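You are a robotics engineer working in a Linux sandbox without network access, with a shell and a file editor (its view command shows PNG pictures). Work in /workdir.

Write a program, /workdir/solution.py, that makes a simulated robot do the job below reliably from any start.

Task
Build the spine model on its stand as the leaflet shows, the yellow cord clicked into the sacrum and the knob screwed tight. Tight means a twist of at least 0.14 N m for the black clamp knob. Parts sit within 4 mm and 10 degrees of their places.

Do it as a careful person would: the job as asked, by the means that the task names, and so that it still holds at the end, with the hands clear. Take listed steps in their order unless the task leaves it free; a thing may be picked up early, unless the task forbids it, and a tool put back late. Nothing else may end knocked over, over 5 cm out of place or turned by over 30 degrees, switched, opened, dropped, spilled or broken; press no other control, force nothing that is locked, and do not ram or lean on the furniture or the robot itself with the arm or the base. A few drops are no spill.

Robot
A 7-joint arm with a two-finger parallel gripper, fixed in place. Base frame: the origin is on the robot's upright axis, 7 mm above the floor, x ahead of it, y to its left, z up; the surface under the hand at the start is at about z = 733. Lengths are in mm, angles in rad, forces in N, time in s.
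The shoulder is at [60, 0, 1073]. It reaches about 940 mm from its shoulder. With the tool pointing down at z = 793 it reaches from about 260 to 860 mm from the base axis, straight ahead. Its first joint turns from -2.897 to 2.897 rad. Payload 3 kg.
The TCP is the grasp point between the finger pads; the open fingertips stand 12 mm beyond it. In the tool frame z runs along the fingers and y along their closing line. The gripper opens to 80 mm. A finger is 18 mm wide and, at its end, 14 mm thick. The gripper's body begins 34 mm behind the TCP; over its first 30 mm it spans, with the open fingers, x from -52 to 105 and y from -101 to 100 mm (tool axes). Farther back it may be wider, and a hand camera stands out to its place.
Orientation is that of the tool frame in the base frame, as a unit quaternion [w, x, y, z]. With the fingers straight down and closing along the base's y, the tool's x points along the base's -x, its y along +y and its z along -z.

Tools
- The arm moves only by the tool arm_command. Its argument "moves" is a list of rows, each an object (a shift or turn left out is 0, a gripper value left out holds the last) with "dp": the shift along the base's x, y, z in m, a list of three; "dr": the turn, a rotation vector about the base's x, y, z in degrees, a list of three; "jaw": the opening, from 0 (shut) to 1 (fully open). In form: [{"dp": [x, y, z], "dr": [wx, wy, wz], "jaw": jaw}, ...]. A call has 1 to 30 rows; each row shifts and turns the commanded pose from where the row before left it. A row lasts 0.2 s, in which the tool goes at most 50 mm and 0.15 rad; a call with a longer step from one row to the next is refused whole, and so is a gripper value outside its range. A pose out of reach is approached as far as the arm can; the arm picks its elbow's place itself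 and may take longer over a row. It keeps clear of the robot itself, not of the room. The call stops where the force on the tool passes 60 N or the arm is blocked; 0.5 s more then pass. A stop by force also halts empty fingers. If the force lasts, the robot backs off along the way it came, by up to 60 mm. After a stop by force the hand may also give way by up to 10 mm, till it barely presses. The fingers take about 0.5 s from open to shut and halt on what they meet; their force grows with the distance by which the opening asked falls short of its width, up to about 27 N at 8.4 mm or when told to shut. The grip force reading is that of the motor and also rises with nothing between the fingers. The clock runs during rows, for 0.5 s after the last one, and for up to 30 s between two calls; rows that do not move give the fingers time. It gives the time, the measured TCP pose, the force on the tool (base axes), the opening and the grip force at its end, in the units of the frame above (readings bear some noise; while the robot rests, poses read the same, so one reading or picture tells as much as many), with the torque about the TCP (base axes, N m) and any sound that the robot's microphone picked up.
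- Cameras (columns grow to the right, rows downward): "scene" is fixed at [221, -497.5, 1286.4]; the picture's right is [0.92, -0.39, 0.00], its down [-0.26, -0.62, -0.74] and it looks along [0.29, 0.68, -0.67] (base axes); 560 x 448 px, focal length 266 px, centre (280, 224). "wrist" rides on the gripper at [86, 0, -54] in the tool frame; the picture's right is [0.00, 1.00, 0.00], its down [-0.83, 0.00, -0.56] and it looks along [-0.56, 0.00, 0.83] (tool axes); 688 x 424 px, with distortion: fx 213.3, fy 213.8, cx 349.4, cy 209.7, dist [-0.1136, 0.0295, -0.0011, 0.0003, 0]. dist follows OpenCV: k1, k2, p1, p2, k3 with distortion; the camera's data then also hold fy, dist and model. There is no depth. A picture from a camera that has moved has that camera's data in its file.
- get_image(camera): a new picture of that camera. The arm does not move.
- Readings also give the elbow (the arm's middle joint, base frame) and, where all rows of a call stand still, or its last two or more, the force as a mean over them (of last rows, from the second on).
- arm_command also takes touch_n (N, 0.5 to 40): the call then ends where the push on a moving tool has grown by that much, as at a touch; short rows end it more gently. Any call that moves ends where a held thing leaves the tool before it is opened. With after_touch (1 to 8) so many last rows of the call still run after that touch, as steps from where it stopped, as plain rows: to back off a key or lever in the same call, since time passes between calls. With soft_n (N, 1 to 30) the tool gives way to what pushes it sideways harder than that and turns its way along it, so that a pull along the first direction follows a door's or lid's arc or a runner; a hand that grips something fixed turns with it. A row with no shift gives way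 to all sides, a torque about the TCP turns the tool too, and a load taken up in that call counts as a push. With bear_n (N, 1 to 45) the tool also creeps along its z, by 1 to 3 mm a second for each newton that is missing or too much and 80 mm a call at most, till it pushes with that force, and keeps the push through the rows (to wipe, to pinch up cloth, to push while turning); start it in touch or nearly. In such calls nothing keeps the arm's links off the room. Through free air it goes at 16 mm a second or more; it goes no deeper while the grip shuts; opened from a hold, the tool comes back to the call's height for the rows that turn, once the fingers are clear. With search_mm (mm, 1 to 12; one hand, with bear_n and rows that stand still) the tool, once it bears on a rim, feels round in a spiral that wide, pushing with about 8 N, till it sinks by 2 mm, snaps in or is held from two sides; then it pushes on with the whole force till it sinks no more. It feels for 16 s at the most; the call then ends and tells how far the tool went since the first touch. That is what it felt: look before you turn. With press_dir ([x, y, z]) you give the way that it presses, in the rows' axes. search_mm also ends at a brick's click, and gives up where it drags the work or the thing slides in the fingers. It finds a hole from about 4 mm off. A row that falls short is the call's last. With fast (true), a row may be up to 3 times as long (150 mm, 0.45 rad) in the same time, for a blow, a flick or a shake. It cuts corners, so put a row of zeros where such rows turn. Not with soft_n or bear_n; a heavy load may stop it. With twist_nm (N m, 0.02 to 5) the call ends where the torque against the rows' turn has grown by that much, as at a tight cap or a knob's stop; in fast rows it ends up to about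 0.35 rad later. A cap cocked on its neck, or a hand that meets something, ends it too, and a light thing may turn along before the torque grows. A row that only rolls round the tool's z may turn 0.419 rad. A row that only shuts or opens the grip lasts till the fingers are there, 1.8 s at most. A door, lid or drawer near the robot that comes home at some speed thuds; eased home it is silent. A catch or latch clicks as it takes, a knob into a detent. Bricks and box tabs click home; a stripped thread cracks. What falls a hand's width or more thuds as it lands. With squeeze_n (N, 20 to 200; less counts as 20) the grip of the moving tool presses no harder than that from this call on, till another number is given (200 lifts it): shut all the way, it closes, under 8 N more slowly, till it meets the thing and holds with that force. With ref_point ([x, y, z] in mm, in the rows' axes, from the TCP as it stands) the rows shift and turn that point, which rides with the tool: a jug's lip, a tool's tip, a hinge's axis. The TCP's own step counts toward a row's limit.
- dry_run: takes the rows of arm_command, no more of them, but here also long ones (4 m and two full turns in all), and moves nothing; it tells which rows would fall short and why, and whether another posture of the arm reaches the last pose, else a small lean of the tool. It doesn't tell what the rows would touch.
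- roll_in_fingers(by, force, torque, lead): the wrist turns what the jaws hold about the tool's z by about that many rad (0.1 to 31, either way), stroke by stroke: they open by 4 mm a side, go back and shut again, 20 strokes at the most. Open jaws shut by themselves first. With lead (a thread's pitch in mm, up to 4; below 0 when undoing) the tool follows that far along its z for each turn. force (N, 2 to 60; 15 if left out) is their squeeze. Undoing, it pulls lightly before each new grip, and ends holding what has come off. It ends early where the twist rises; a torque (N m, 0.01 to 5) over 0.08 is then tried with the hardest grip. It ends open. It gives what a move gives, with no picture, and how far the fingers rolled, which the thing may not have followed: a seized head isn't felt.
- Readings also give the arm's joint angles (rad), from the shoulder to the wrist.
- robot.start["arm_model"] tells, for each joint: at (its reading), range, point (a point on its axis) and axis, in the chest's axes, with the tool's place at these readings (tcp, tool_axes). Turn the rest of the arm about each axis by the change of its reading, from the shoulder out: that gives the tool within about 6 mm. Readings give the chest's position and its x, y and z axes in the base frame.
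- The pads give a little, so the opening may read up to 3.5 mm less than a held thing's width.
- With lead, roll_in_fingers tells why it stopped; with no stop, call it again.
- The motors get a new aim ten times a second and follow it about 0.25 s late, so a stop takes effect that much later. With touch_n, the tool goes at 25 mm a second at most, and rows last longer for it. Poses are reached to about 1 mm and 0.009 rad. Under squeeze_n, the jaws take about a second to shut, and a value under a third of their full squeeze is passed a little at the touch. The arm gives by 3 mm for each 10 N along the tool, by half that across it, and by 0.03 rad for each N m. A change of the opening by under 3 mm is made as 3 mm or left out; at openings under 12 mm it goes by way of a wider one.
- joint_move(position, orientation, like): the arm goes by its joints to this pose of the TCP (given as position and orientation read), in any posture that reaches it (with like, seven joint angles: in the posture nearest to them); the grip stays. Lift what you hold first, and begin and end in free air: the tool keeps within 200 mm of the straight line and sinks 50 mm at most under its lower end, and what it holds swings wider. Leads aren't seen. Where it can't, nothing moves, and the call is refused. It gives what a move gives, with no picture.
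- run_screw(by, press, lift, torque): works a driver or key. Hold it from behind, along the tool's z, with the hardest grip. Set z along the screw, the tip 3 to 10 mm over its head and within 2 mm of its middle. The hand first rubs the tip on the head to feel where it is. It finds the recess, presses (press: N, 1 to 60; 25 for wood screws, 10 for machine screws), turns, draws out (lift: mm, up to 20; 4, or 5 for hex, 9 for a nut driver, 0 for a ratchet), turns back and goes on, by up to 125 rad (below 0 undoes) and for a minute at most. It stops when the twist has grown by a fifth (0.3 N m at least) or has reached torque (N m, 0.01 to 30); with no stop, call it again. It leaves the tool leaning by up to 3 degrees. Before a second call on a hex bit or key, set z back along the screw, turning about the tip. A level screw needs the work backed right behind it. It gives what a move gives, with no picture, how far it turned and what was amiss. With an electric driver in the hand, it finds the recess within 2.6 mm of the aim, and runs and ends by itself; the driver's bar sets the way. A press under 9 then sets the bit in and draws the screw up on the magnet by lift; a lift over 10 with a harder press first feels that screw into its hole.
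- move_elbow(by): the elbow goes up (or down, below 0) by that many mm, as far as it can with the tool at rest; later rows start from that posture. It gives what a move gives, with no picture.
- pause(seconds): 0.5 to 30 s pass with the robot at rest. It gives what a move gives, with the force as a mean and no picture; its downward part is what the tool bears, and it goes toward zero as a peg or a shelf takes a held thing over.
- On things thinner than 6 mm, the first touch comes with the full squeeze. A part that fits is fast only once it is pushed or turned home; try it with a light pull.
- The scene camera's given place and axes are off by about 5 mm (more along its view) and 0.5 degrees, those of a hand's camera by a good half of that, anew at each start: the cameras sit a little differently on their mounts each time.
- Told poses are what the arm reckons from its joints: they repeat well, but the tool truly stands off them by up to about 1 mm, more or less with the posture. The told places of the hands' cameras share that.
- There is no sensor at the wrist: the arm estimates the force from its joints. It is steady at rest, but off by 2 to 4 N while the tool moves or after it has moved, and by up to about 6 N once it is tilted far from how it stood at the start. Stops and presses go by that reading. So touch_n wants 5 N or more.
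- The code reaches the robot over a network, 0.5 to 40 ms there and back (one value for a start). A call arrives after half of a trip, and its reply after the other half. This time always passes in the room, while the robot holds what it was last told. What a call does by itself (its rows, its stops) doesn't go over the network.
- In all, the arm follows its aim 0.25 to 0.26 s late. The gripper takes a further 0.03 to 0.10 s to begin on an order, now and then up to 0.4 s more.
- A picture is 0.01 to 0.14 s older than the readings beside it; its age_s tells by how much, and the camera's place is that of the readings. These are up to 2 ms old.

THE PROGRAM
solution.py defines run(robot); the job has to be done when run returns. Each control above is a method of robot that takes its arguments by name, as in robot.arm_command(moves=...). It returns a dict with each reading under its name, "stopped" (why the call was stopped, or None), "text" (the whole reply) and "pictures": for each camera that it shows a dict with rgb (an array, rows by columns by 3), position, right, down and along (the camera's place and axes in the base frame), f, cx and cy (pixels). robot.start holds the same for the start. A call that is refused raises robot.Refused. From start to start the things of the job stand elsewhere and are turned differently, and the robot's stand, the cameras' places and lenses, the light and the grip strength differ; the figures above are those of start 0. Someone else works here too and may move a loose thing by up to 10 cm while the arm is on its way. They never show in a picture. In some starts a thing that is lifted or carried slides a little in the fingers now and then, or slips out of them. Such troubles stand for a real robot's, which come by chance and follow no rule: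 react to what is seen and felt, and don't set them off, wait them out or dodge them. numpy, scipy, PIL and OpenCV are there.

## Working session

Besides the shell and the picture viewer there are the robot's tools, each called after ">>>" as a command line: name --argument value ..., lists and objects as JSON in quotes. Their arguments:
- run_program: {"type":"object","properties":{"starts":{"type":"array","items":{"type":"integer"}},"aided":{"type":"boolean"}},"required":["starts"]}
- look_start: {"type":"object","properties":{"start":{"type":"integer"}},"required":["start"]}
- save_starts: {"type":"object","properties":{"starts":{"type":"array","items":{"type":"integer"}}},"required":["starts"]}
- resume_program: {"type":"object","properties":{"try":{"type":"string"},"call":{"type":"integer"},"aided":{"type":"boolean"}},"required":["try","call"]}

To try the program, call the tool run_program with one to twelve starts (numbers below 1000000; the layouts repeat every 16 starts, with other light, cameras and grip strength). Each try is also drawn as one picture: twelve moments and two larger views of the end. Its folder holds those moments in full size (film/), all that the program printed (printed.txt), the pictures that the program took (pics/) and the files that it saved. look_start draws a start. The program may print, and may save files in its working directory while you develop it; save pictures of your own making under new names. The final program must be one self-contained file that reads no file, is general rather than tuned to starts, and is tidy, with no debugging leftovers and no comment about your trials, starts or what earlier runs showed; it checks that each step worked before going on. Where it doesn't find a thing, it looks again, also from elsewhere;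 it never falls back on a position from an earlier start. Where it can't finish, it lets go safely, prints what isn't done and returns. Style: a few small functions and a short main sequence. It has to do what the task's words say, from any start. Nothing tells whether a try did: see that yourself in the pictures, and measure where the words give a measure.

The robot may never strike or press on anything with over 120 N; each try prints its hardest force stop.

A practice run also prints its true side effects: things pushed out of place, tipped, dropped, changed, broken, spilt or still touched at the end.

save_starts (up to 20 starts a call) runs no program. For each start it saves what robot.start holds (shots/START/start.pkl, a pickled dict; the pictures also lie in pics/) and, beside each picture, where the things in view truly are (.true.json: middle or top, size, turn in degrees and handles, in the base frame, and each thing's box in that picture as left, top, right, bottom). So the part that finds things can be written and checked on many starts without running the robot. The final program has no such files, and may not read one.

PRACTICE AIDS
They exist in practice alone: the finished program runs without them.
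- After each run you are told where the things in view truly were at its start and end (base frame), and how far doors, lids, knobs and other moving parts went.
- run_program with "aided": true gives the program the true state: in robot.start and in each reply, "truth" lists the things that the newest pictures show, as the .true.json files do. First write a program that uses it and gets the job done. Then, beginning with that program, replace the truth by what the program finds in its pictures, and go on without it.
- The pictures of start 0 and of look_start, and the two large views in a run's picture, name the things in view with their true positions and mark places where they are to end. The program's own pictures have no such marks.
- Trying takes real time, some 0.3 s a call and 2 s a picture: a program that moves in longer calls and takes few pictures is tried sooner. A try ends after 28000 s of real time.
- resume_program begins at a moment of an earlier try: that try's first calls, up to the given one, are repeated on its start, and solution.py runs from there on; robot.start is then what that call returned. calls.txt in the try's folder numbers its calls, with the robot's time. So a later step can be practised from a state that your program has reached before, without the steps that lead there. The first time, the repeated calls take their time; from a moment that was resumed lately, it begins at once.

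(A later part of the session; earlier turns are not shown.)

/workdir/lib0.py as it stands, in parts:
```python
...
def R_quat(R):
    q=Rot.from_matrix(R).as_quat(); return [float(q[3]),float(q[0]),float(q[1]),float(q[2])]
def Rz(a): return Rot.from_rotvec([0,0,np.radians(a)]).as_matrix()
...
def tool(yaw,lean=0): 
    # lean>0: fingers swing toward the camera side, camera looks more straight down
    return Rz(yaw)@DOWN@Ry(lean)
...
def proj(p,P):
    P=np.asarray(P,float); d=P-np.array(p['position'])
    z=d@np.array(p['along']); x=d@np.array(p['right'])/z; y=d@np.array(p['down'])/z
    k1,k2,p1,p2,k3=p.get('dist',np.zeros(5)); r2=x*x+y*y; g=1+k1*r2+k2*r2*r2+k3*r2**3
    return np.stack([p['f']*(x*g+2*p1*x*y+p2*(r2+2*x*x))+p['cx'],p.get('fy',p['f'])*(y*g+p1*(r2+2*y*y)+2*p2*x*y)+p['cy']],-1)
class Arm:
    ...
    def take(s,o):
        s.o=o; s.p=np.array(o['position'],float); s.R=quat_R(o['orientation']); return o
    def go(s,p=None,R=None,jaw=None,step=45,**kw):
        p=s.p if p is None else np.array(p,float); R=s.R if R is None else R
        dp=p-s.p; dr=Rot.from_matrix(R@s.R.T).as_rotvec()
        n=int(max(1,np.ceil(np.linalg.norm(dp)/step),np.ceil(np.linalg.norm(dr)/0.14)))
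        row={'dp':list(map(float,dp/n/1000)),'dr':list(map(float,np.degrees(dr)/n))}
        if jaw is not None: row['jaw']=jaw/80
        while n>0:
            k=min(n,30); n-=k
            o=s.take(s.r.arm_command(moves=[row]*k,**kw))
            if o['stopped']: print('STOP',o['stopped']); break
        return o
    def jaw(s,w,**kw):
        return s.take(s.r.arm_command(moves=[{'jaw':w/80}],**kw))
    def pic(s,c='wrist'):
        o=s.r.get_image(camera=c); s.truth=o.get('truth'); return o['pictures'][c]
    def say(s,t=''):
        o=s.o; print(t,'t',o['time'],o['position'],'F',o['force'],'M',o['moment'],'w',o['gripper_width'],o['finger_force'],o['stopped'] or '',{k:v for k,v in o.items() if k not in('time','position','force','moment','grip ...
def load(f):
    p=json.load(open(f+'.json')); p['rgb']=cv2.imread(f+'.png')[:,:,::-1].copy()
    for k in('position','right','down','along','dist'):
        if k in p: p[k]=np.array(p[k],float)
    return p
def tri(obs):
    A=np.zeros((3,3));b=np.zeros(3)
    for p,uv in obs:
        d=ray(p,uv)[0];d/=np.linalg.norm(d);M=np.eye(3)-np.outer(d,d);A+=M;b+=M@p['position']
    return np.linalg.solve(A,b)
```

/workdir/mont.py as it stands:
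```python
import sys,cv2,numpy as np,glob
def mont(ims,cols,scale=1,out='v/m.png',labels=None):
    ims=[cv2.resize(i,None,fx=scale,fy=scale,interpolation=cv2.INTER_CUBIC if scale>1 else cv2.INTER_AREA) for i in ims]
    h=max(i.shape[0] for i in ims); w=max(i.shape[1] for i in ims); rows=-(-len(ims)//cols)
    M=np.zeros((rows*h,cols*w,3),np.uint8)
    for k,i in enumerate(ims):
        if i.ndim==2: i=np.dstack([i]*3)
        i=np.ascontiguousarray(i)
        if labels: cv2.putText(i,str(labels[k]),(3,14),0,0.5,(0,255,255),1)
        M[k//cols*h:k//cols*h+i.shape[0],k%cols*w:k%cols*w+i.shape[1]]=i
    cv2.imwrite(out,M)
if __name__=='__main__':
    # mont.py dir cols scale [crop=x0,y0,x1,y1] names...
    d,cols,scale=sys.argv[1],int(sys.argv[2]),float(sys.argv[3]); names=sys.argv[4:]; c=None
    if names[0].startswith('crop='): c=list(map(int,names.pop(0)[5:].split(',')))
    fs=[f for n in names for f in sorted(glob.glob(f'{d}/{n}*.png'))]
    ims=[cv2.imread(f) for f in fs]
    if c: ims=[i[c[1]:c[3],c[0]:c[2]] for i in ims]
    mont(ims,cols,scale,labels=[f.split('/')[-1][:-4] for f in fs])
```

View /workdir/v/m1.png

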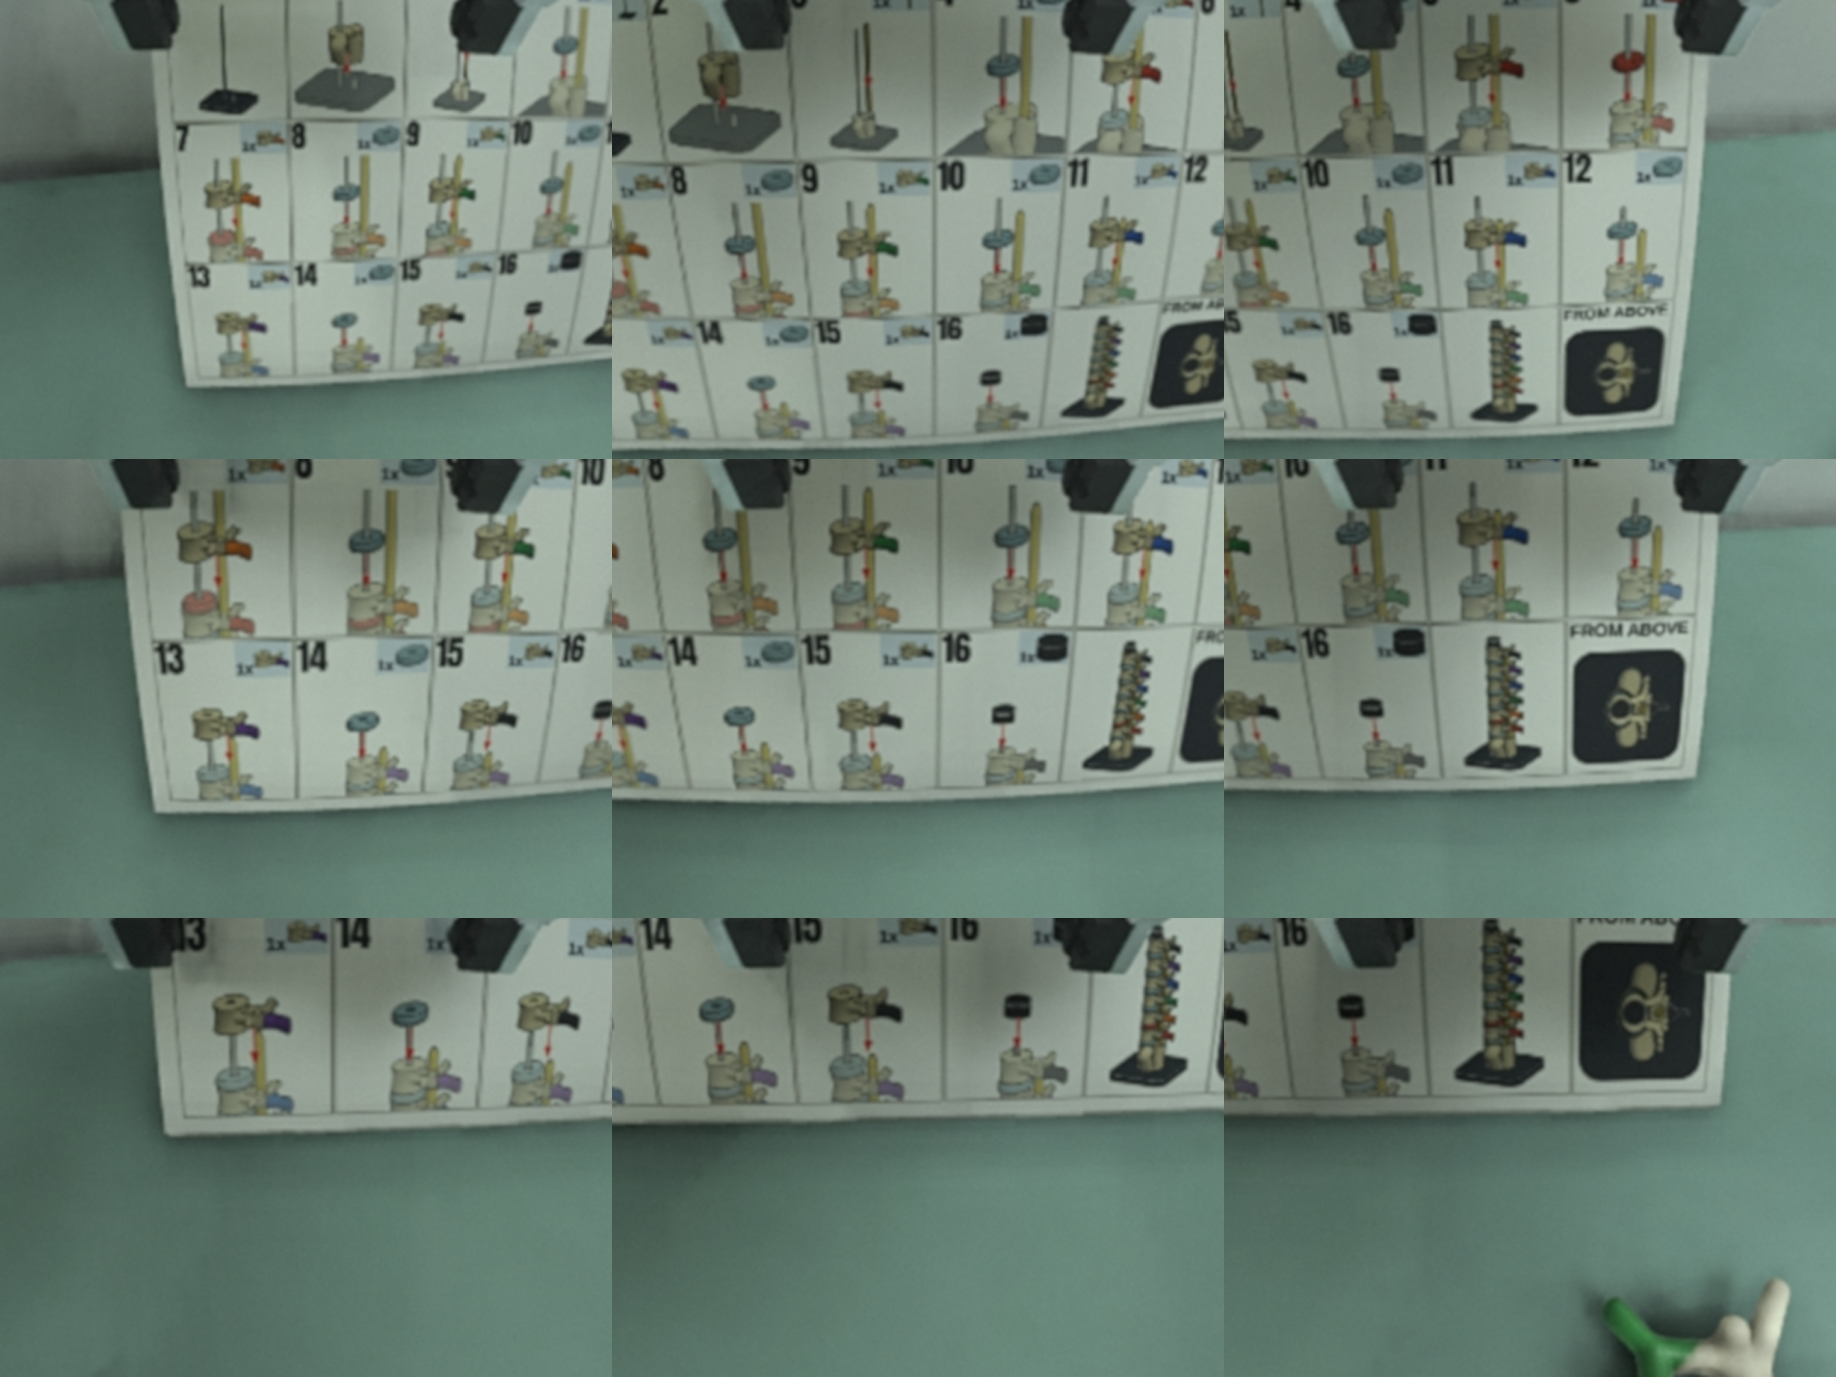

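View /workdir/v/m.png

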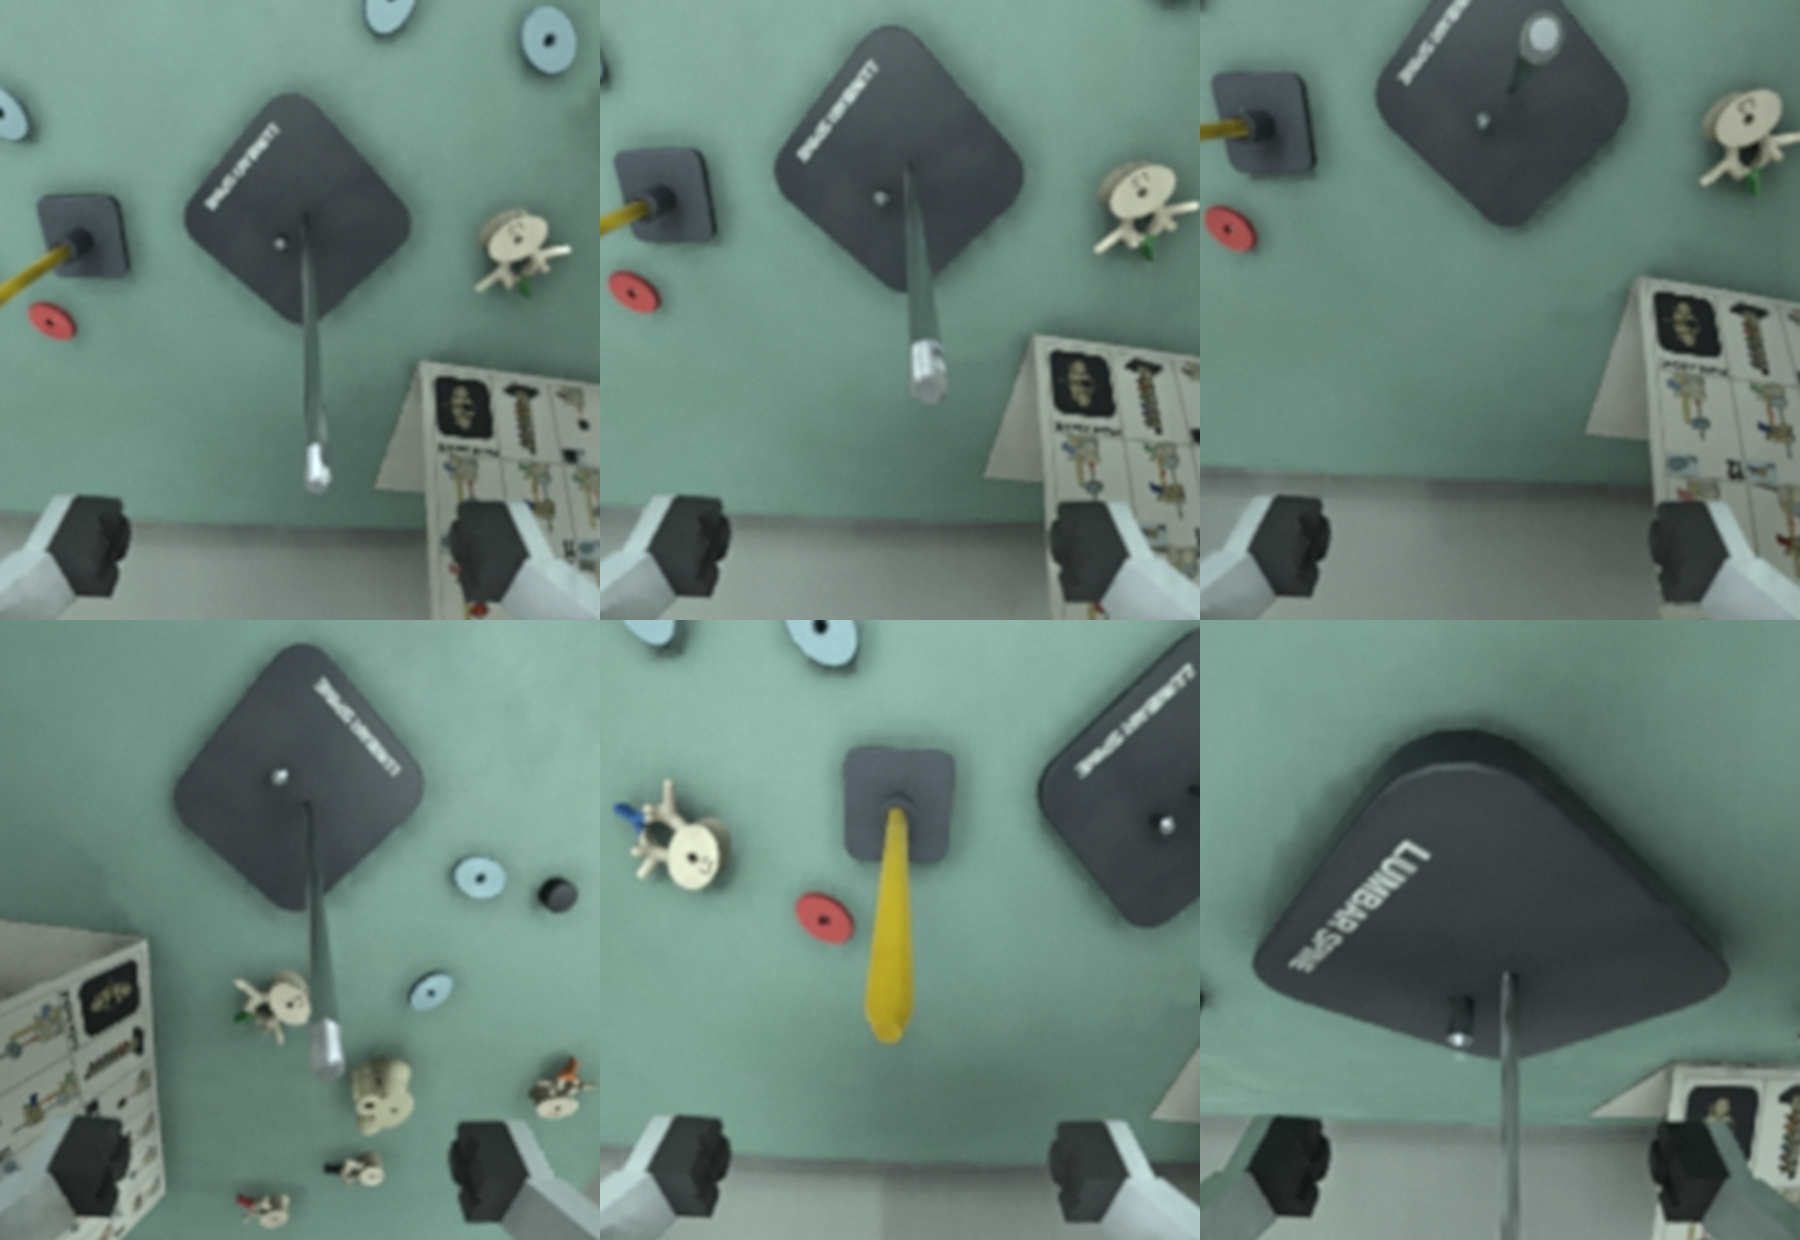

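```bash
cd /workdir; cat >> lib0.py <<'E'
def rect(p,c,z,half,res=4,yaw=0):
    g=(np.arange(int(2*half*res))+.5)/res-half
    X,Y=np.meshgrid(g,-g); R=Rz(yaw)
    P=np.stack([c[0]+R[0,0]*X+R[0,1]*Y,c[1]+R[1,0]*X+R[1,1]*Y,np.full_like(X,z)],-1)
    uv=proj(p,P).astype(np.float32)
    return cv2.remap(p['rgb'],uv[...,0],uv[...,1],cv2.INTER_CUBIC)
E
python -c "
from lib0 import *
from mont import mont
L=lambda n:load('runs/004_start1/pics/%03d_wrist'%n)
M=lambda n:load('runs/003_start1/pics/%03d_wrist'%n)
f=lambda x,y:(200+(x%600)/2-.25,20+(y%620)/2-.25)
print('tip',tri([(L(28),f(317,481)),(L(30),f(929,389)),(L(32),f(1543,33)),(L(36),f(327,1068))]))
print('tip',tri([(L(28),f(317,481)),(L(30),f(929,389)),(L(32),f(1543,33))]))
print('pin',tri([(L(28),f(281,243)),(L(30),f(881,198)),(L(32),f(1483,121)),(L(36),f(281,777)),(L(47),f(1460,1040))]))
print('foot',tri([(L(28),f(305,214)),(L(30),f(908,165)),(L(36),f(307,803)),(L(47),f(1510,975))]))
ims=[rect(M(19),(601,48),792,60,5,-105),rect(M(12),(601,48),792,60,5,-105),rect(M(14),(601,48),792,60,5,-105),rect(M(28),(390,54),770,60,5,176),rect(M(23),(390,54),770,60,5,176),rect(M(26),(390,54),770,60,5,176),rect(M(36),(543,-176),753,60,5,-19),rect(M(32),(543,-176),753,60,5,-19),rect(M(19),(613,205),770,60,5,-85)]
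ims=[np.ascontiguousarray(i[:,:,::-1]) for i in ims]
for i in ims:
  for k in range(0,600,50): i[k,::4]=0;i[::4,k]=0
  i[300]=0;i[:,300]=0
mont(ims,3,1)
"
```

```text
tip [ 683.83476389 -229.7189233  1028.63180025]
tip [ 681.91185774 -230.10244367 1029.98189092]
pin [ 702.02179327 -248.27051112  774.19495919]
foot [ 683.68927306 -229.45288955  756.02000628]
```

View /workdir/v/m.png

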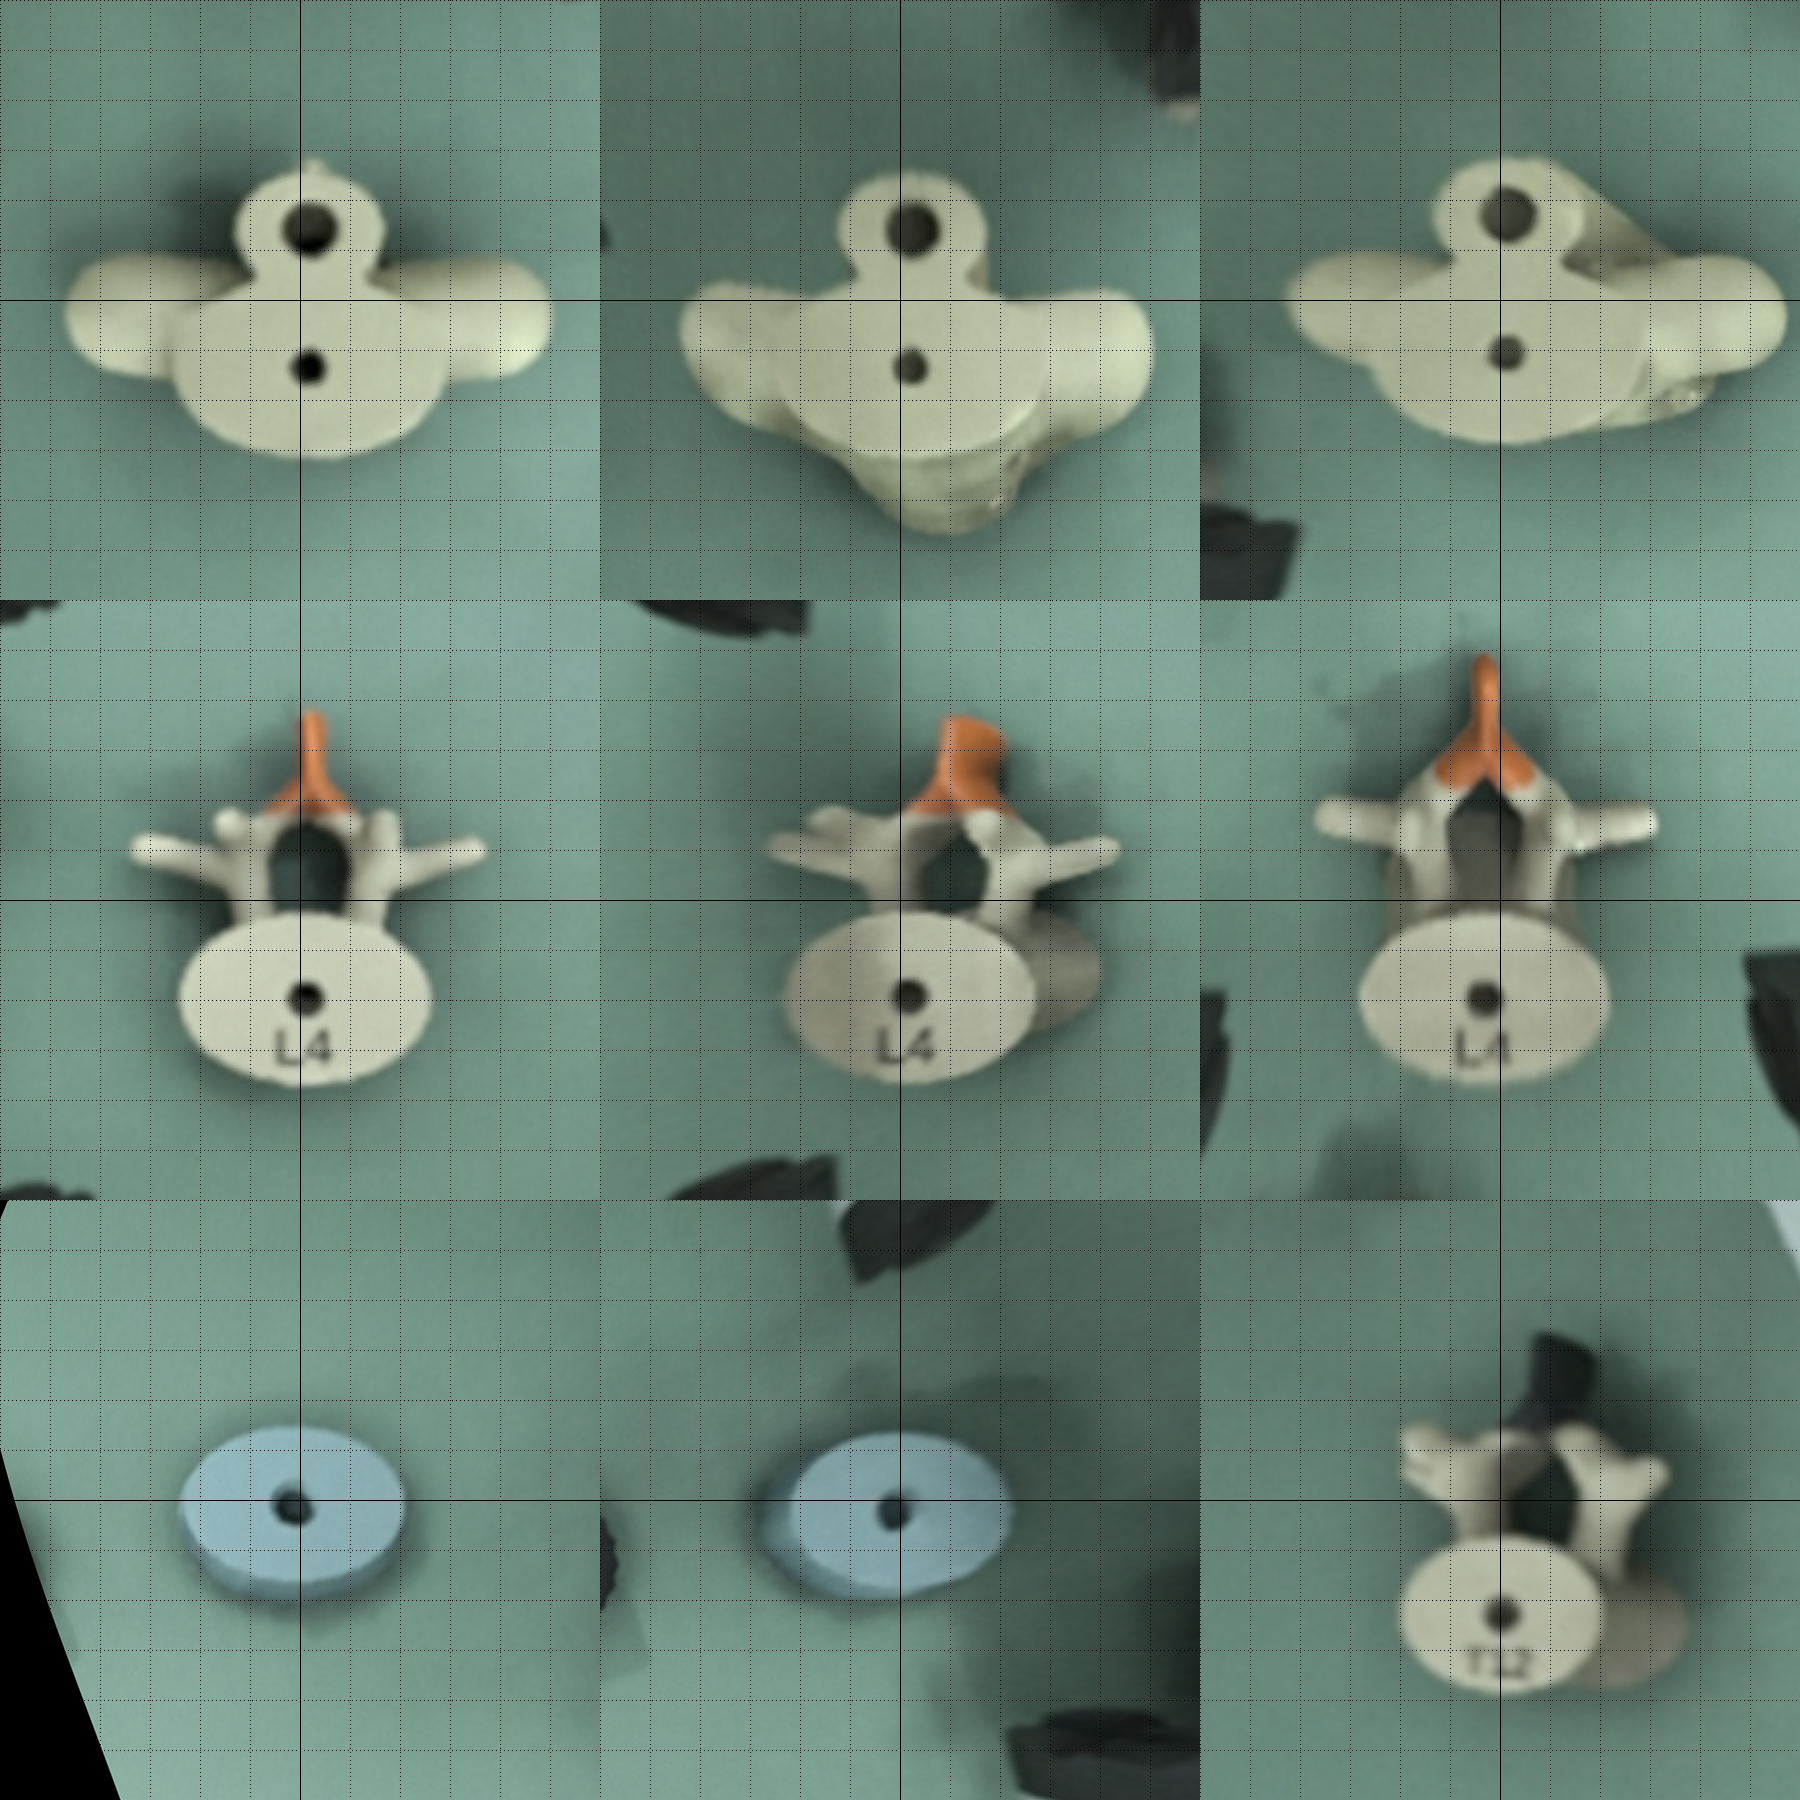

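```bash
cd /workdir; cat >> lib0.py <<'E'
def fine(a,p,R,n=3):
    for i in range(n):
        a.go(p,R)
        if np.linalg.norm(a.p-p)<0.3: break
    print('   fine',i,np.round(a.p-p,1),np.round(np.degrees(Rot.from_matrix(a.R@R.T).as_rotvec()),2))
def wrap(x,m=360): return (x+m/2)%m-m/2
def V(*a): return np.array(a,float)
E
cat > x3.py <<'E'
def run(robot):
    a=Arm(robot); rod=V(683.8,-228.3,1031); sy=-133
    def pick(p,yaw,w,**k):
        a.go([*a.p[:2],1110]); a.go([p[0],p[1],1110],tool(yaw),jaw=w); a.go(p+[0,0,40],tool(yaw)); fine(a,p,tool(yaw)); a.pic()
        a.jaw(0,**k); a.say('grip'); a.pic(); a.go([p[0],p[1],1110],tool(yaw)); a.say('up')
    def thread(off,zb,yaw,depth,w):
        p=rod+off+[0,0,zb]
        a.go([p[0],p[1],1110],tool(yaw)); fine(a,p+[0,0,4],tool(yaw)); a.pic(); a.say('over')
        a.go(p-[0,0,depth],tool(yaw),touch_n=6,step=3); a.say('in'); a.pic()
        if a.p[2]>p[2]-depth+3:
            a.take(robot.arm_command(moves=[{}]*5,bear_n=6,search_mm=4)); a.say('search'); a.pic()
        a.jaw(w); a.say('open'); a.pic(); a.take(robot.pause(seconds=1)); a.say('pause'); a.pic(); a.pic('scene')
    pick(V(601,48,783),-105+180,75)
    thread(Rz(sy)@V(0,11.0,0),39,sy+180,50,75)
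    pick(V(704,-413,965),sy+90,40)
    p=rod+Rz(sy)@V(0,27.4,0); 
    a.go([p[0],p[1],1110]+Rz(sy)@V(0,40,0),tool(sy+90)); a.go([p[0],p[1],1110],tool(sy+90)); fine(a,V(p[0],p[1],1010),tool(sy+90)); a.pic(); a.pic('scene')
    a.go([p[0],p[1],970],touch_n=30,step=3); a.say('cord'); a.pic(); a.pic('scene')
    a.jaw(30); a.say('open')
    pick(V(543,-176,757),-19,60)
    thread(V(0,0,0),13,sy+180,22,45)
    pick(V(390,54,762)+Rz(176)@V(0,-20.5,0),86,70)
    thread(V(0,0,0),18,sy-90+360,40,70)
    a.go([*a.p[:2],1110]); a.pic()
E
cat lib0.py x3.py > solution.py
```

```text
(no output)
```

>>> run_program --starts '[1]' --aided true

```text
start 1: the program ran to its end; ended at 112 s after 91 calls; force stops 0; side effects: none; picture: runs/005_start1/film.png
truly, at the start (base frame, mm): model stand middle [691.0, -235.0, 887.0], turned -133.0 degrees; model sacrum middle [601.0, 48.0, 768.0], turned -105.0 degrees; grey spinal disc middle [476.0, -470.0, 748.0], turned 162.0 degrees; red tipped vertebra middle [736.0, 302.0, 759.0], turned -118.0 degrees; red spinal disc middle [782.0, -466.0, 748.0], turned -127.0 degrees; orange tipped vertebra middle [390.0, 54.0, 759.0], turned 176.0 degrees; grey spinal disc middle [543.0, -176.0, 748.0], turned -19.0 degrees; green tipped vertebra middle [716.0, -50.0, 759.0], turned -62.0 degrees; grey spinal disc middle [594.0, -552.0, 748.0], turned -153.0 degrees; blue tipped vertebra middle [719.0, -565.0, 759.0], turned 149.0 degrees; grey spinal disc middle [564.0, -66.0, 748.0], turned 52.0 degrees; purple tipped vertebra middle [429.0, 192.0, 759.0], turned -48.0 degrees; grey spinal disc middle [609.0, -456.0, 748.0], turned -131.0 degrees; black tipped vertebra middle [613.0, 205.0, 759.0], turned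 -85.0 degrees; yellow spinal cord rod middle [704.0, -413.0, 868.0], turned -1.0 degrees; black clamp knob middle [472.0, -164.0, 752.0], turned 179.0 degrees
truly, at the end (base frame, mm): model stand middle [691.0, -234.0, 887.0], turned -133.0 degrees; model sacrum middle [692.0, -236.0, 784.0], turned -134.0 degrees; grey spinal disc middle [476.0, -470.0, 748.0], turned 162.0 degrees; red tipped vertebra middle [736.0, 302.0, 759.0], turned -118.0 degrees; red spinal disc middle [782.0, -466.0, 748.0], turned -127.0 degrees; orange tipped vertebra middle [701.0, -242.0, 833.0], turned -132.0 degrees; green tipped vertebra middle [716.0, -50.0, 759.0], turned -62.0 degrees; grey spinal disc middle [594.0, -552.0, 748.0], turned -153.0 degrees; blue tipped vertebra middle [719.0, -565.0, 759.0], turned 149.0 degrees; grey spinal disc middle [564.0, -66.0, 748.0], turned 52.0 degrees; purple tipped vertebra middle [429.0, 192.0, 759.0], turned -48.0 degrees; grey spinal disc middle [609.0, -456.0, 748.0], turned -131.0 degrees; black tipped vertebra middle [613.0, 205.0, 759.0], turned -85.0 degrees; yellow spinal cord rod middle [703.0, -247.0, 893.0], turned 1.0 degrees; black clamp knob middle [472.0, -164.0, 752.0], turned 179.0 degrees
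3 -0.1] [-0.06  0.15 -0.07]
grip t 55.4 [703.8, -412.7, 964.9] F [0.4, 1.0, -1.8] M [-0.12, 0.17, -0.08] w 9.5 51.9  {'mean force': [0.41, 0.94, -1.81]}
up t 57.4 [703.1, -412.9, 1110.3] F [0.0, -0.3, -0.8] M [0.1, -0.11, -0.02] w 9.5 51.7  
   fine 2 [0.1 0.1 0.3] [-0.02  0.26 -0.07]
STOP stopped in row 14: the force on the tool changed by as much as was asked; the commanded pose now lies on the row's line, as far along as the tool got
cord t 65.9 [704.4, -247.9, 990.6] F [-0.1, 0.3, 4.3] M [0.13, 0.16, -0.16] w 9.4 52.2 stopped in row 14: the force on the tool changed by as much as was asked; the commanded pose now lies on the row's line, as far along as the tool got {'heard': 'snap', 'stopped in row 14': "the force on the tool changed by as much as was asked; the commanded pose now lies on the row's line, as far along as the tool got"}
open t 66.9 [703.7, -247.2, 989.3] F [-0.4, -0.2, 0.9] M [0.07, 0.06, -0.09] w 30.4 0.0  {'mean force': [-0.08, -0.08, 1.77]}
   fine 2 [ 0.2  0.4 -0.5] [-0.32  0.17  0.36]
grip t 75.1 [543.0, -176.4, 756.6] F [-1.6, -1.0, -3.1] M [0.26, -0.14, 0.06] w 30.4 52.1  {'mean force': [-1.54, -1.16, -2.76]}
up t 77.3 [543.2, -175.7, 1110.6] F [-1.2, 0.3, -1.6] M [0.14, -0.06, 0.02] w 30.4 51.7  
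   fine 2 [0.2 0.4 0.3] [-0.16 -0.2  -0.08]
over t 82.0 [684.0, -227.9, 1048.3] F [-1.8, 1.0, -1.9] M [0.01, -0.19, 0.07] w 30.4 51.8  
in t 84.4 [684.1, -228.2, 1022.5] F [-0.8, 0.9, -0.6] M [-0.07, 0.11, 0.15] w 30.4 51.9  
open t 85.2 [684.0, -228.4, 1022.0] F [-0.9, 0.5, -0.9] M [0.01, 0.06, 0.14] w 45.4 0.1  {'mean force': [-0.9, 0.54, -0.93], 'heard': 'thud'}
pause t 86.8 [684.0, -228.4, 1022.1] F [-0.9, 0.5, -0.8] M [0.01, 0.06, 0.14] w 45.4 0.0  {'mean force': [-0.88, 0.51, -0.85]}
   fine 2 [ 0.4 -0.7 -0.6] [0.1  0.4  0.11]
grip t 96.4 [391.8, 74.0, 761.5] F [-1.3, 0.6, -1.3] M [-0.15, -0.17, 0.14] w 48.6 51.9  {'mean force': [-1.43, 0.56, -1.1]}
up t 99.2 [391.2, 74.4, 1110.7] F [-0.8, 1.6, -1.5] M [-0.22, -0.18, 0.11] w 48.6 52.5  
   fine 2 [0.  0.2 0.3] [-0.21  0.08 -0.18]
over t 104.1 [683.8, -228.1, 1053.3] F [-1.0, -0.7, -1.6] M [0.12, -0.11, 0.1] w 48.6 52.1  
in t 107.7 [684.5, -228.3, 1008.6] F [2.2, 0.1, -1.9] M [-0.01, -0.03, 0.07] w 48.6 52.1  
open t 108.9 [684.1, -227.5, 1007.7] F [-1.1, 2.1, -2.1] M [-0.04, -0.15, -0.01] w 69.7 0.1  {'mean force': [0.23, 1.27, -1.9], 'heard': 'thud'}
pause t 110.4 [684.2, -227.6, 1007.7] F [-1.0, 2.0, -2.1] M [-0.03, -0.14, -0.01] w 69.7 0.1  {'mean force': [-1.09, 2.08, -2.17]}
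```

```bash
cd /workdir; head -12 runs/005_start1/printed.txt | cut -c1-250; python mont.py runs/005_start1/pics 6 1 crop=200,100,500,380 '0[0-9][0-9]_wrist' '1[0-9][0-9]_wrist'; ls runs/005_start1/film
```

```text
   fine 2 [ 0.2 -0.2 -0.2] [0.   0.   0.05]
grip t 9.2 [601.1, 47.8, 782.8] F [-3.0, 1.3, -2.8] M [0.02, -0.32, 0.05] w 55.8 52.3  {'mean force': [-3.13, 1.21, -2.44]}
up t 11.4 [600.9, 47.9, 1110.0] F [-1.1, 0.5, -2.4] M [-0.05, -0.14, 0.04] w 55.8 52.5  
   fine 2 [ 0.3  0.7 -0.2] [-0.42 -0.18  0.03]
over t 15.7 [692.1, -235.1, 1073.8] F [-0.5, 1.5, -0.7] M [-0.02, -0.05, 0.0] w 55.8 52.3  
STOP stopped in row 13: the force on the tool changed by as much as was asked; the commanded pose now lies on the row's line, as far along as the tool got
in t 18.8 [692.4, -235.6, 1041.7] F [1.0, -0.5, -2.8] M [-0.04, 0.1, 0.14] w 55.8 51.9 stopped in row 13: the force on the tool changed by as much as was asked; the commanded pose now lies on the row's line, as far along as the tool got {'stopped in 
search t 43.4 [688.8, -237.3, 997.3] F [6.9, 1.5, 4.1] M [0.33, -0.26, -0.22] w 55.8 51.4  {'mean force': [-0.37, -1.08, 2.64], 'the tool went since the first touch': [-3.4, -1.4, 0.9]}
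open t 45.1 [690.2, -235.5, 996.3] F [-1.7, -0.9, -0.8] M [0.3, -0.14, -0.09] w 74.6 0.1  {'mean force': [-0.7, -1.11, -0.63], 'heard': 'thud'}
pause t 46.7 [690.2, -235.6, 996.3] F [-1.7, -1.0, -0.8] M [0.3, -0.14, -0.09] w 74.6 0.0  {'mean force': [-1.71, -0.92, -0.84]}
   fine 2 [-0.2  0.3 -0.1] [-0.06  0.15 -0.07]
grip t 55.4 [703.8, -412.7, 964.9] F [0.4, 1.0, -1.8] M [-0.12, 0.17, -0.08] w 9.5 51.9  {'mean force': [0.41, 0.94, -1.81]}
00_0s.png
01_11s.png
02_19s.png
03_47s.png
04_57s.png
05_63s.png
06_66s.png
07_77s.png
08_87s.png
09_99s.png
10_108s.png
11_112s.png
```

View /workdir/v/m.png

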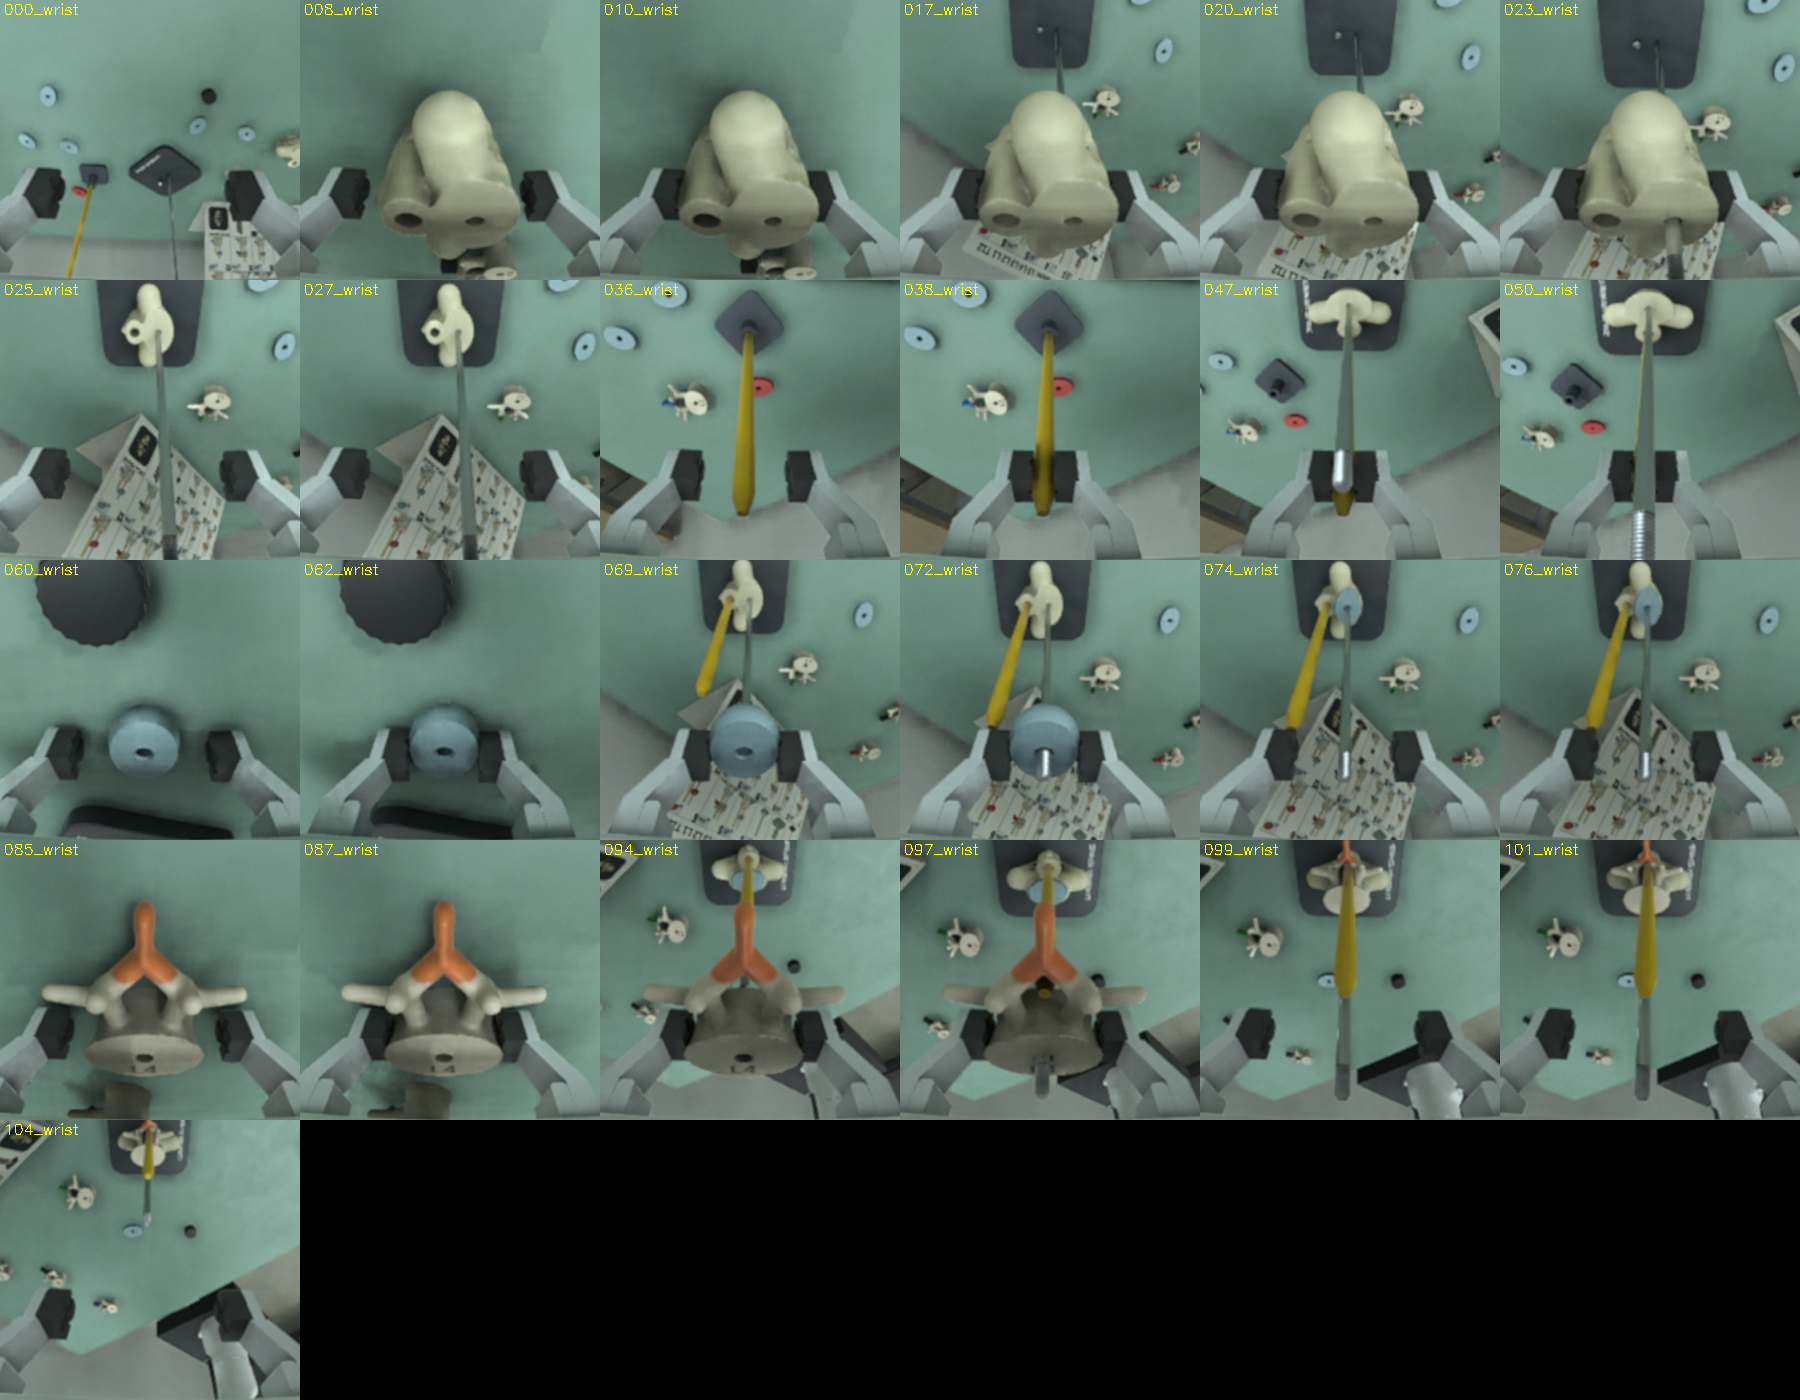

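View /workdir/runs/005_start1/film.png

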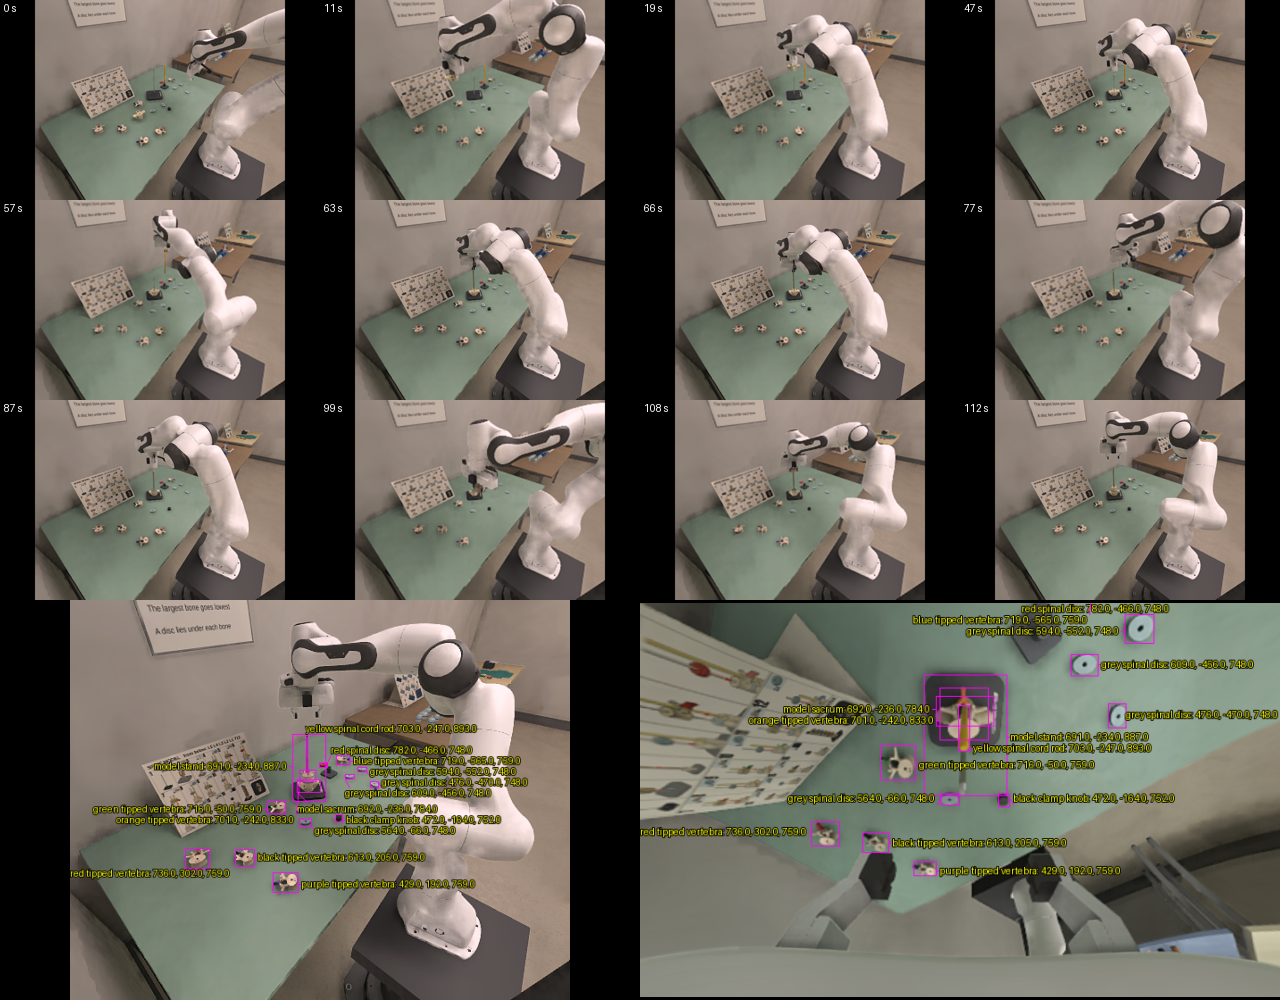

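```bash
cd /workdir; sed -i "s/print('STOP',o\['stopped'\]); //; s/o\['stopped'\] or '',/(o['stopped'] or '')[:60],/; s/and not k.startswith('joints')/and not k.startswith(('joints','stopped','mean f'))/" lib0.py
cat > x4.py <<'E'
def run(robot):
    a=Arm(robot); rod=V(683.8,-228.3,1031)
    def jm(p,R,like):
        o=a.take(robot.joint_move(position=list(map(float,p)),orientation=R_quat(R),like=like)); a.say('jm'); print(o['joint angles'],np.round(a.p-p,1))
    jm(rod+[0,0,80],tool(-20),[-0.35,0.3,0,1.5,0,1.3,0])
    for x in (-22,-28,-34,-42,-50,-58,22,28,34):
        p=rod-tool(-20)@V(x,0,0)
        a.go(p+[0,0,-20],tool(-20)); a.go(p+[0,0,-130],tool(-20),touch_n=6,step=4); print(x,np.round(rod[2]-a.p[2],1),a.o['force']); a.go(p+[0,0,-20],tool(-20))
    a.go(rod+[0,0,80]); print(a.o['joint angles'])
    jm(V(472,-164,1110),tool(-20),[-0.38,-0.3,0,2.2,0,1.2,0])
    a.go([472,-164,800],jaw=50); print(a.o['joint angles']); fine(a,V(472,-164,759),tool(-20)); a.jaw(0); a.say('knob'); a.pic()
    a.go([472,-164,1110]); a.go(rod+[0,0,80]); fine(a,rod+[0,0,20],tool(-20)); a.pic()
    a.go(rod+[0,0,0],touch_n=6,step=1); a.say('touch'); a.pic()
    for i in range(4):
        o=a.take(robot.roll_in_fingers(by=6.28,force=20,torque=0.2,lead=1)); a.say('roll'); print(o['text'][-300:]); a.pic(); print([t for t in a.truth if 'knob' in t['name'] or 'stand' in t['name']])
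    a.go(rod+[0,0,80])
E
cat lib0.py x4.py > solution.py
```

```text
(no output)
```

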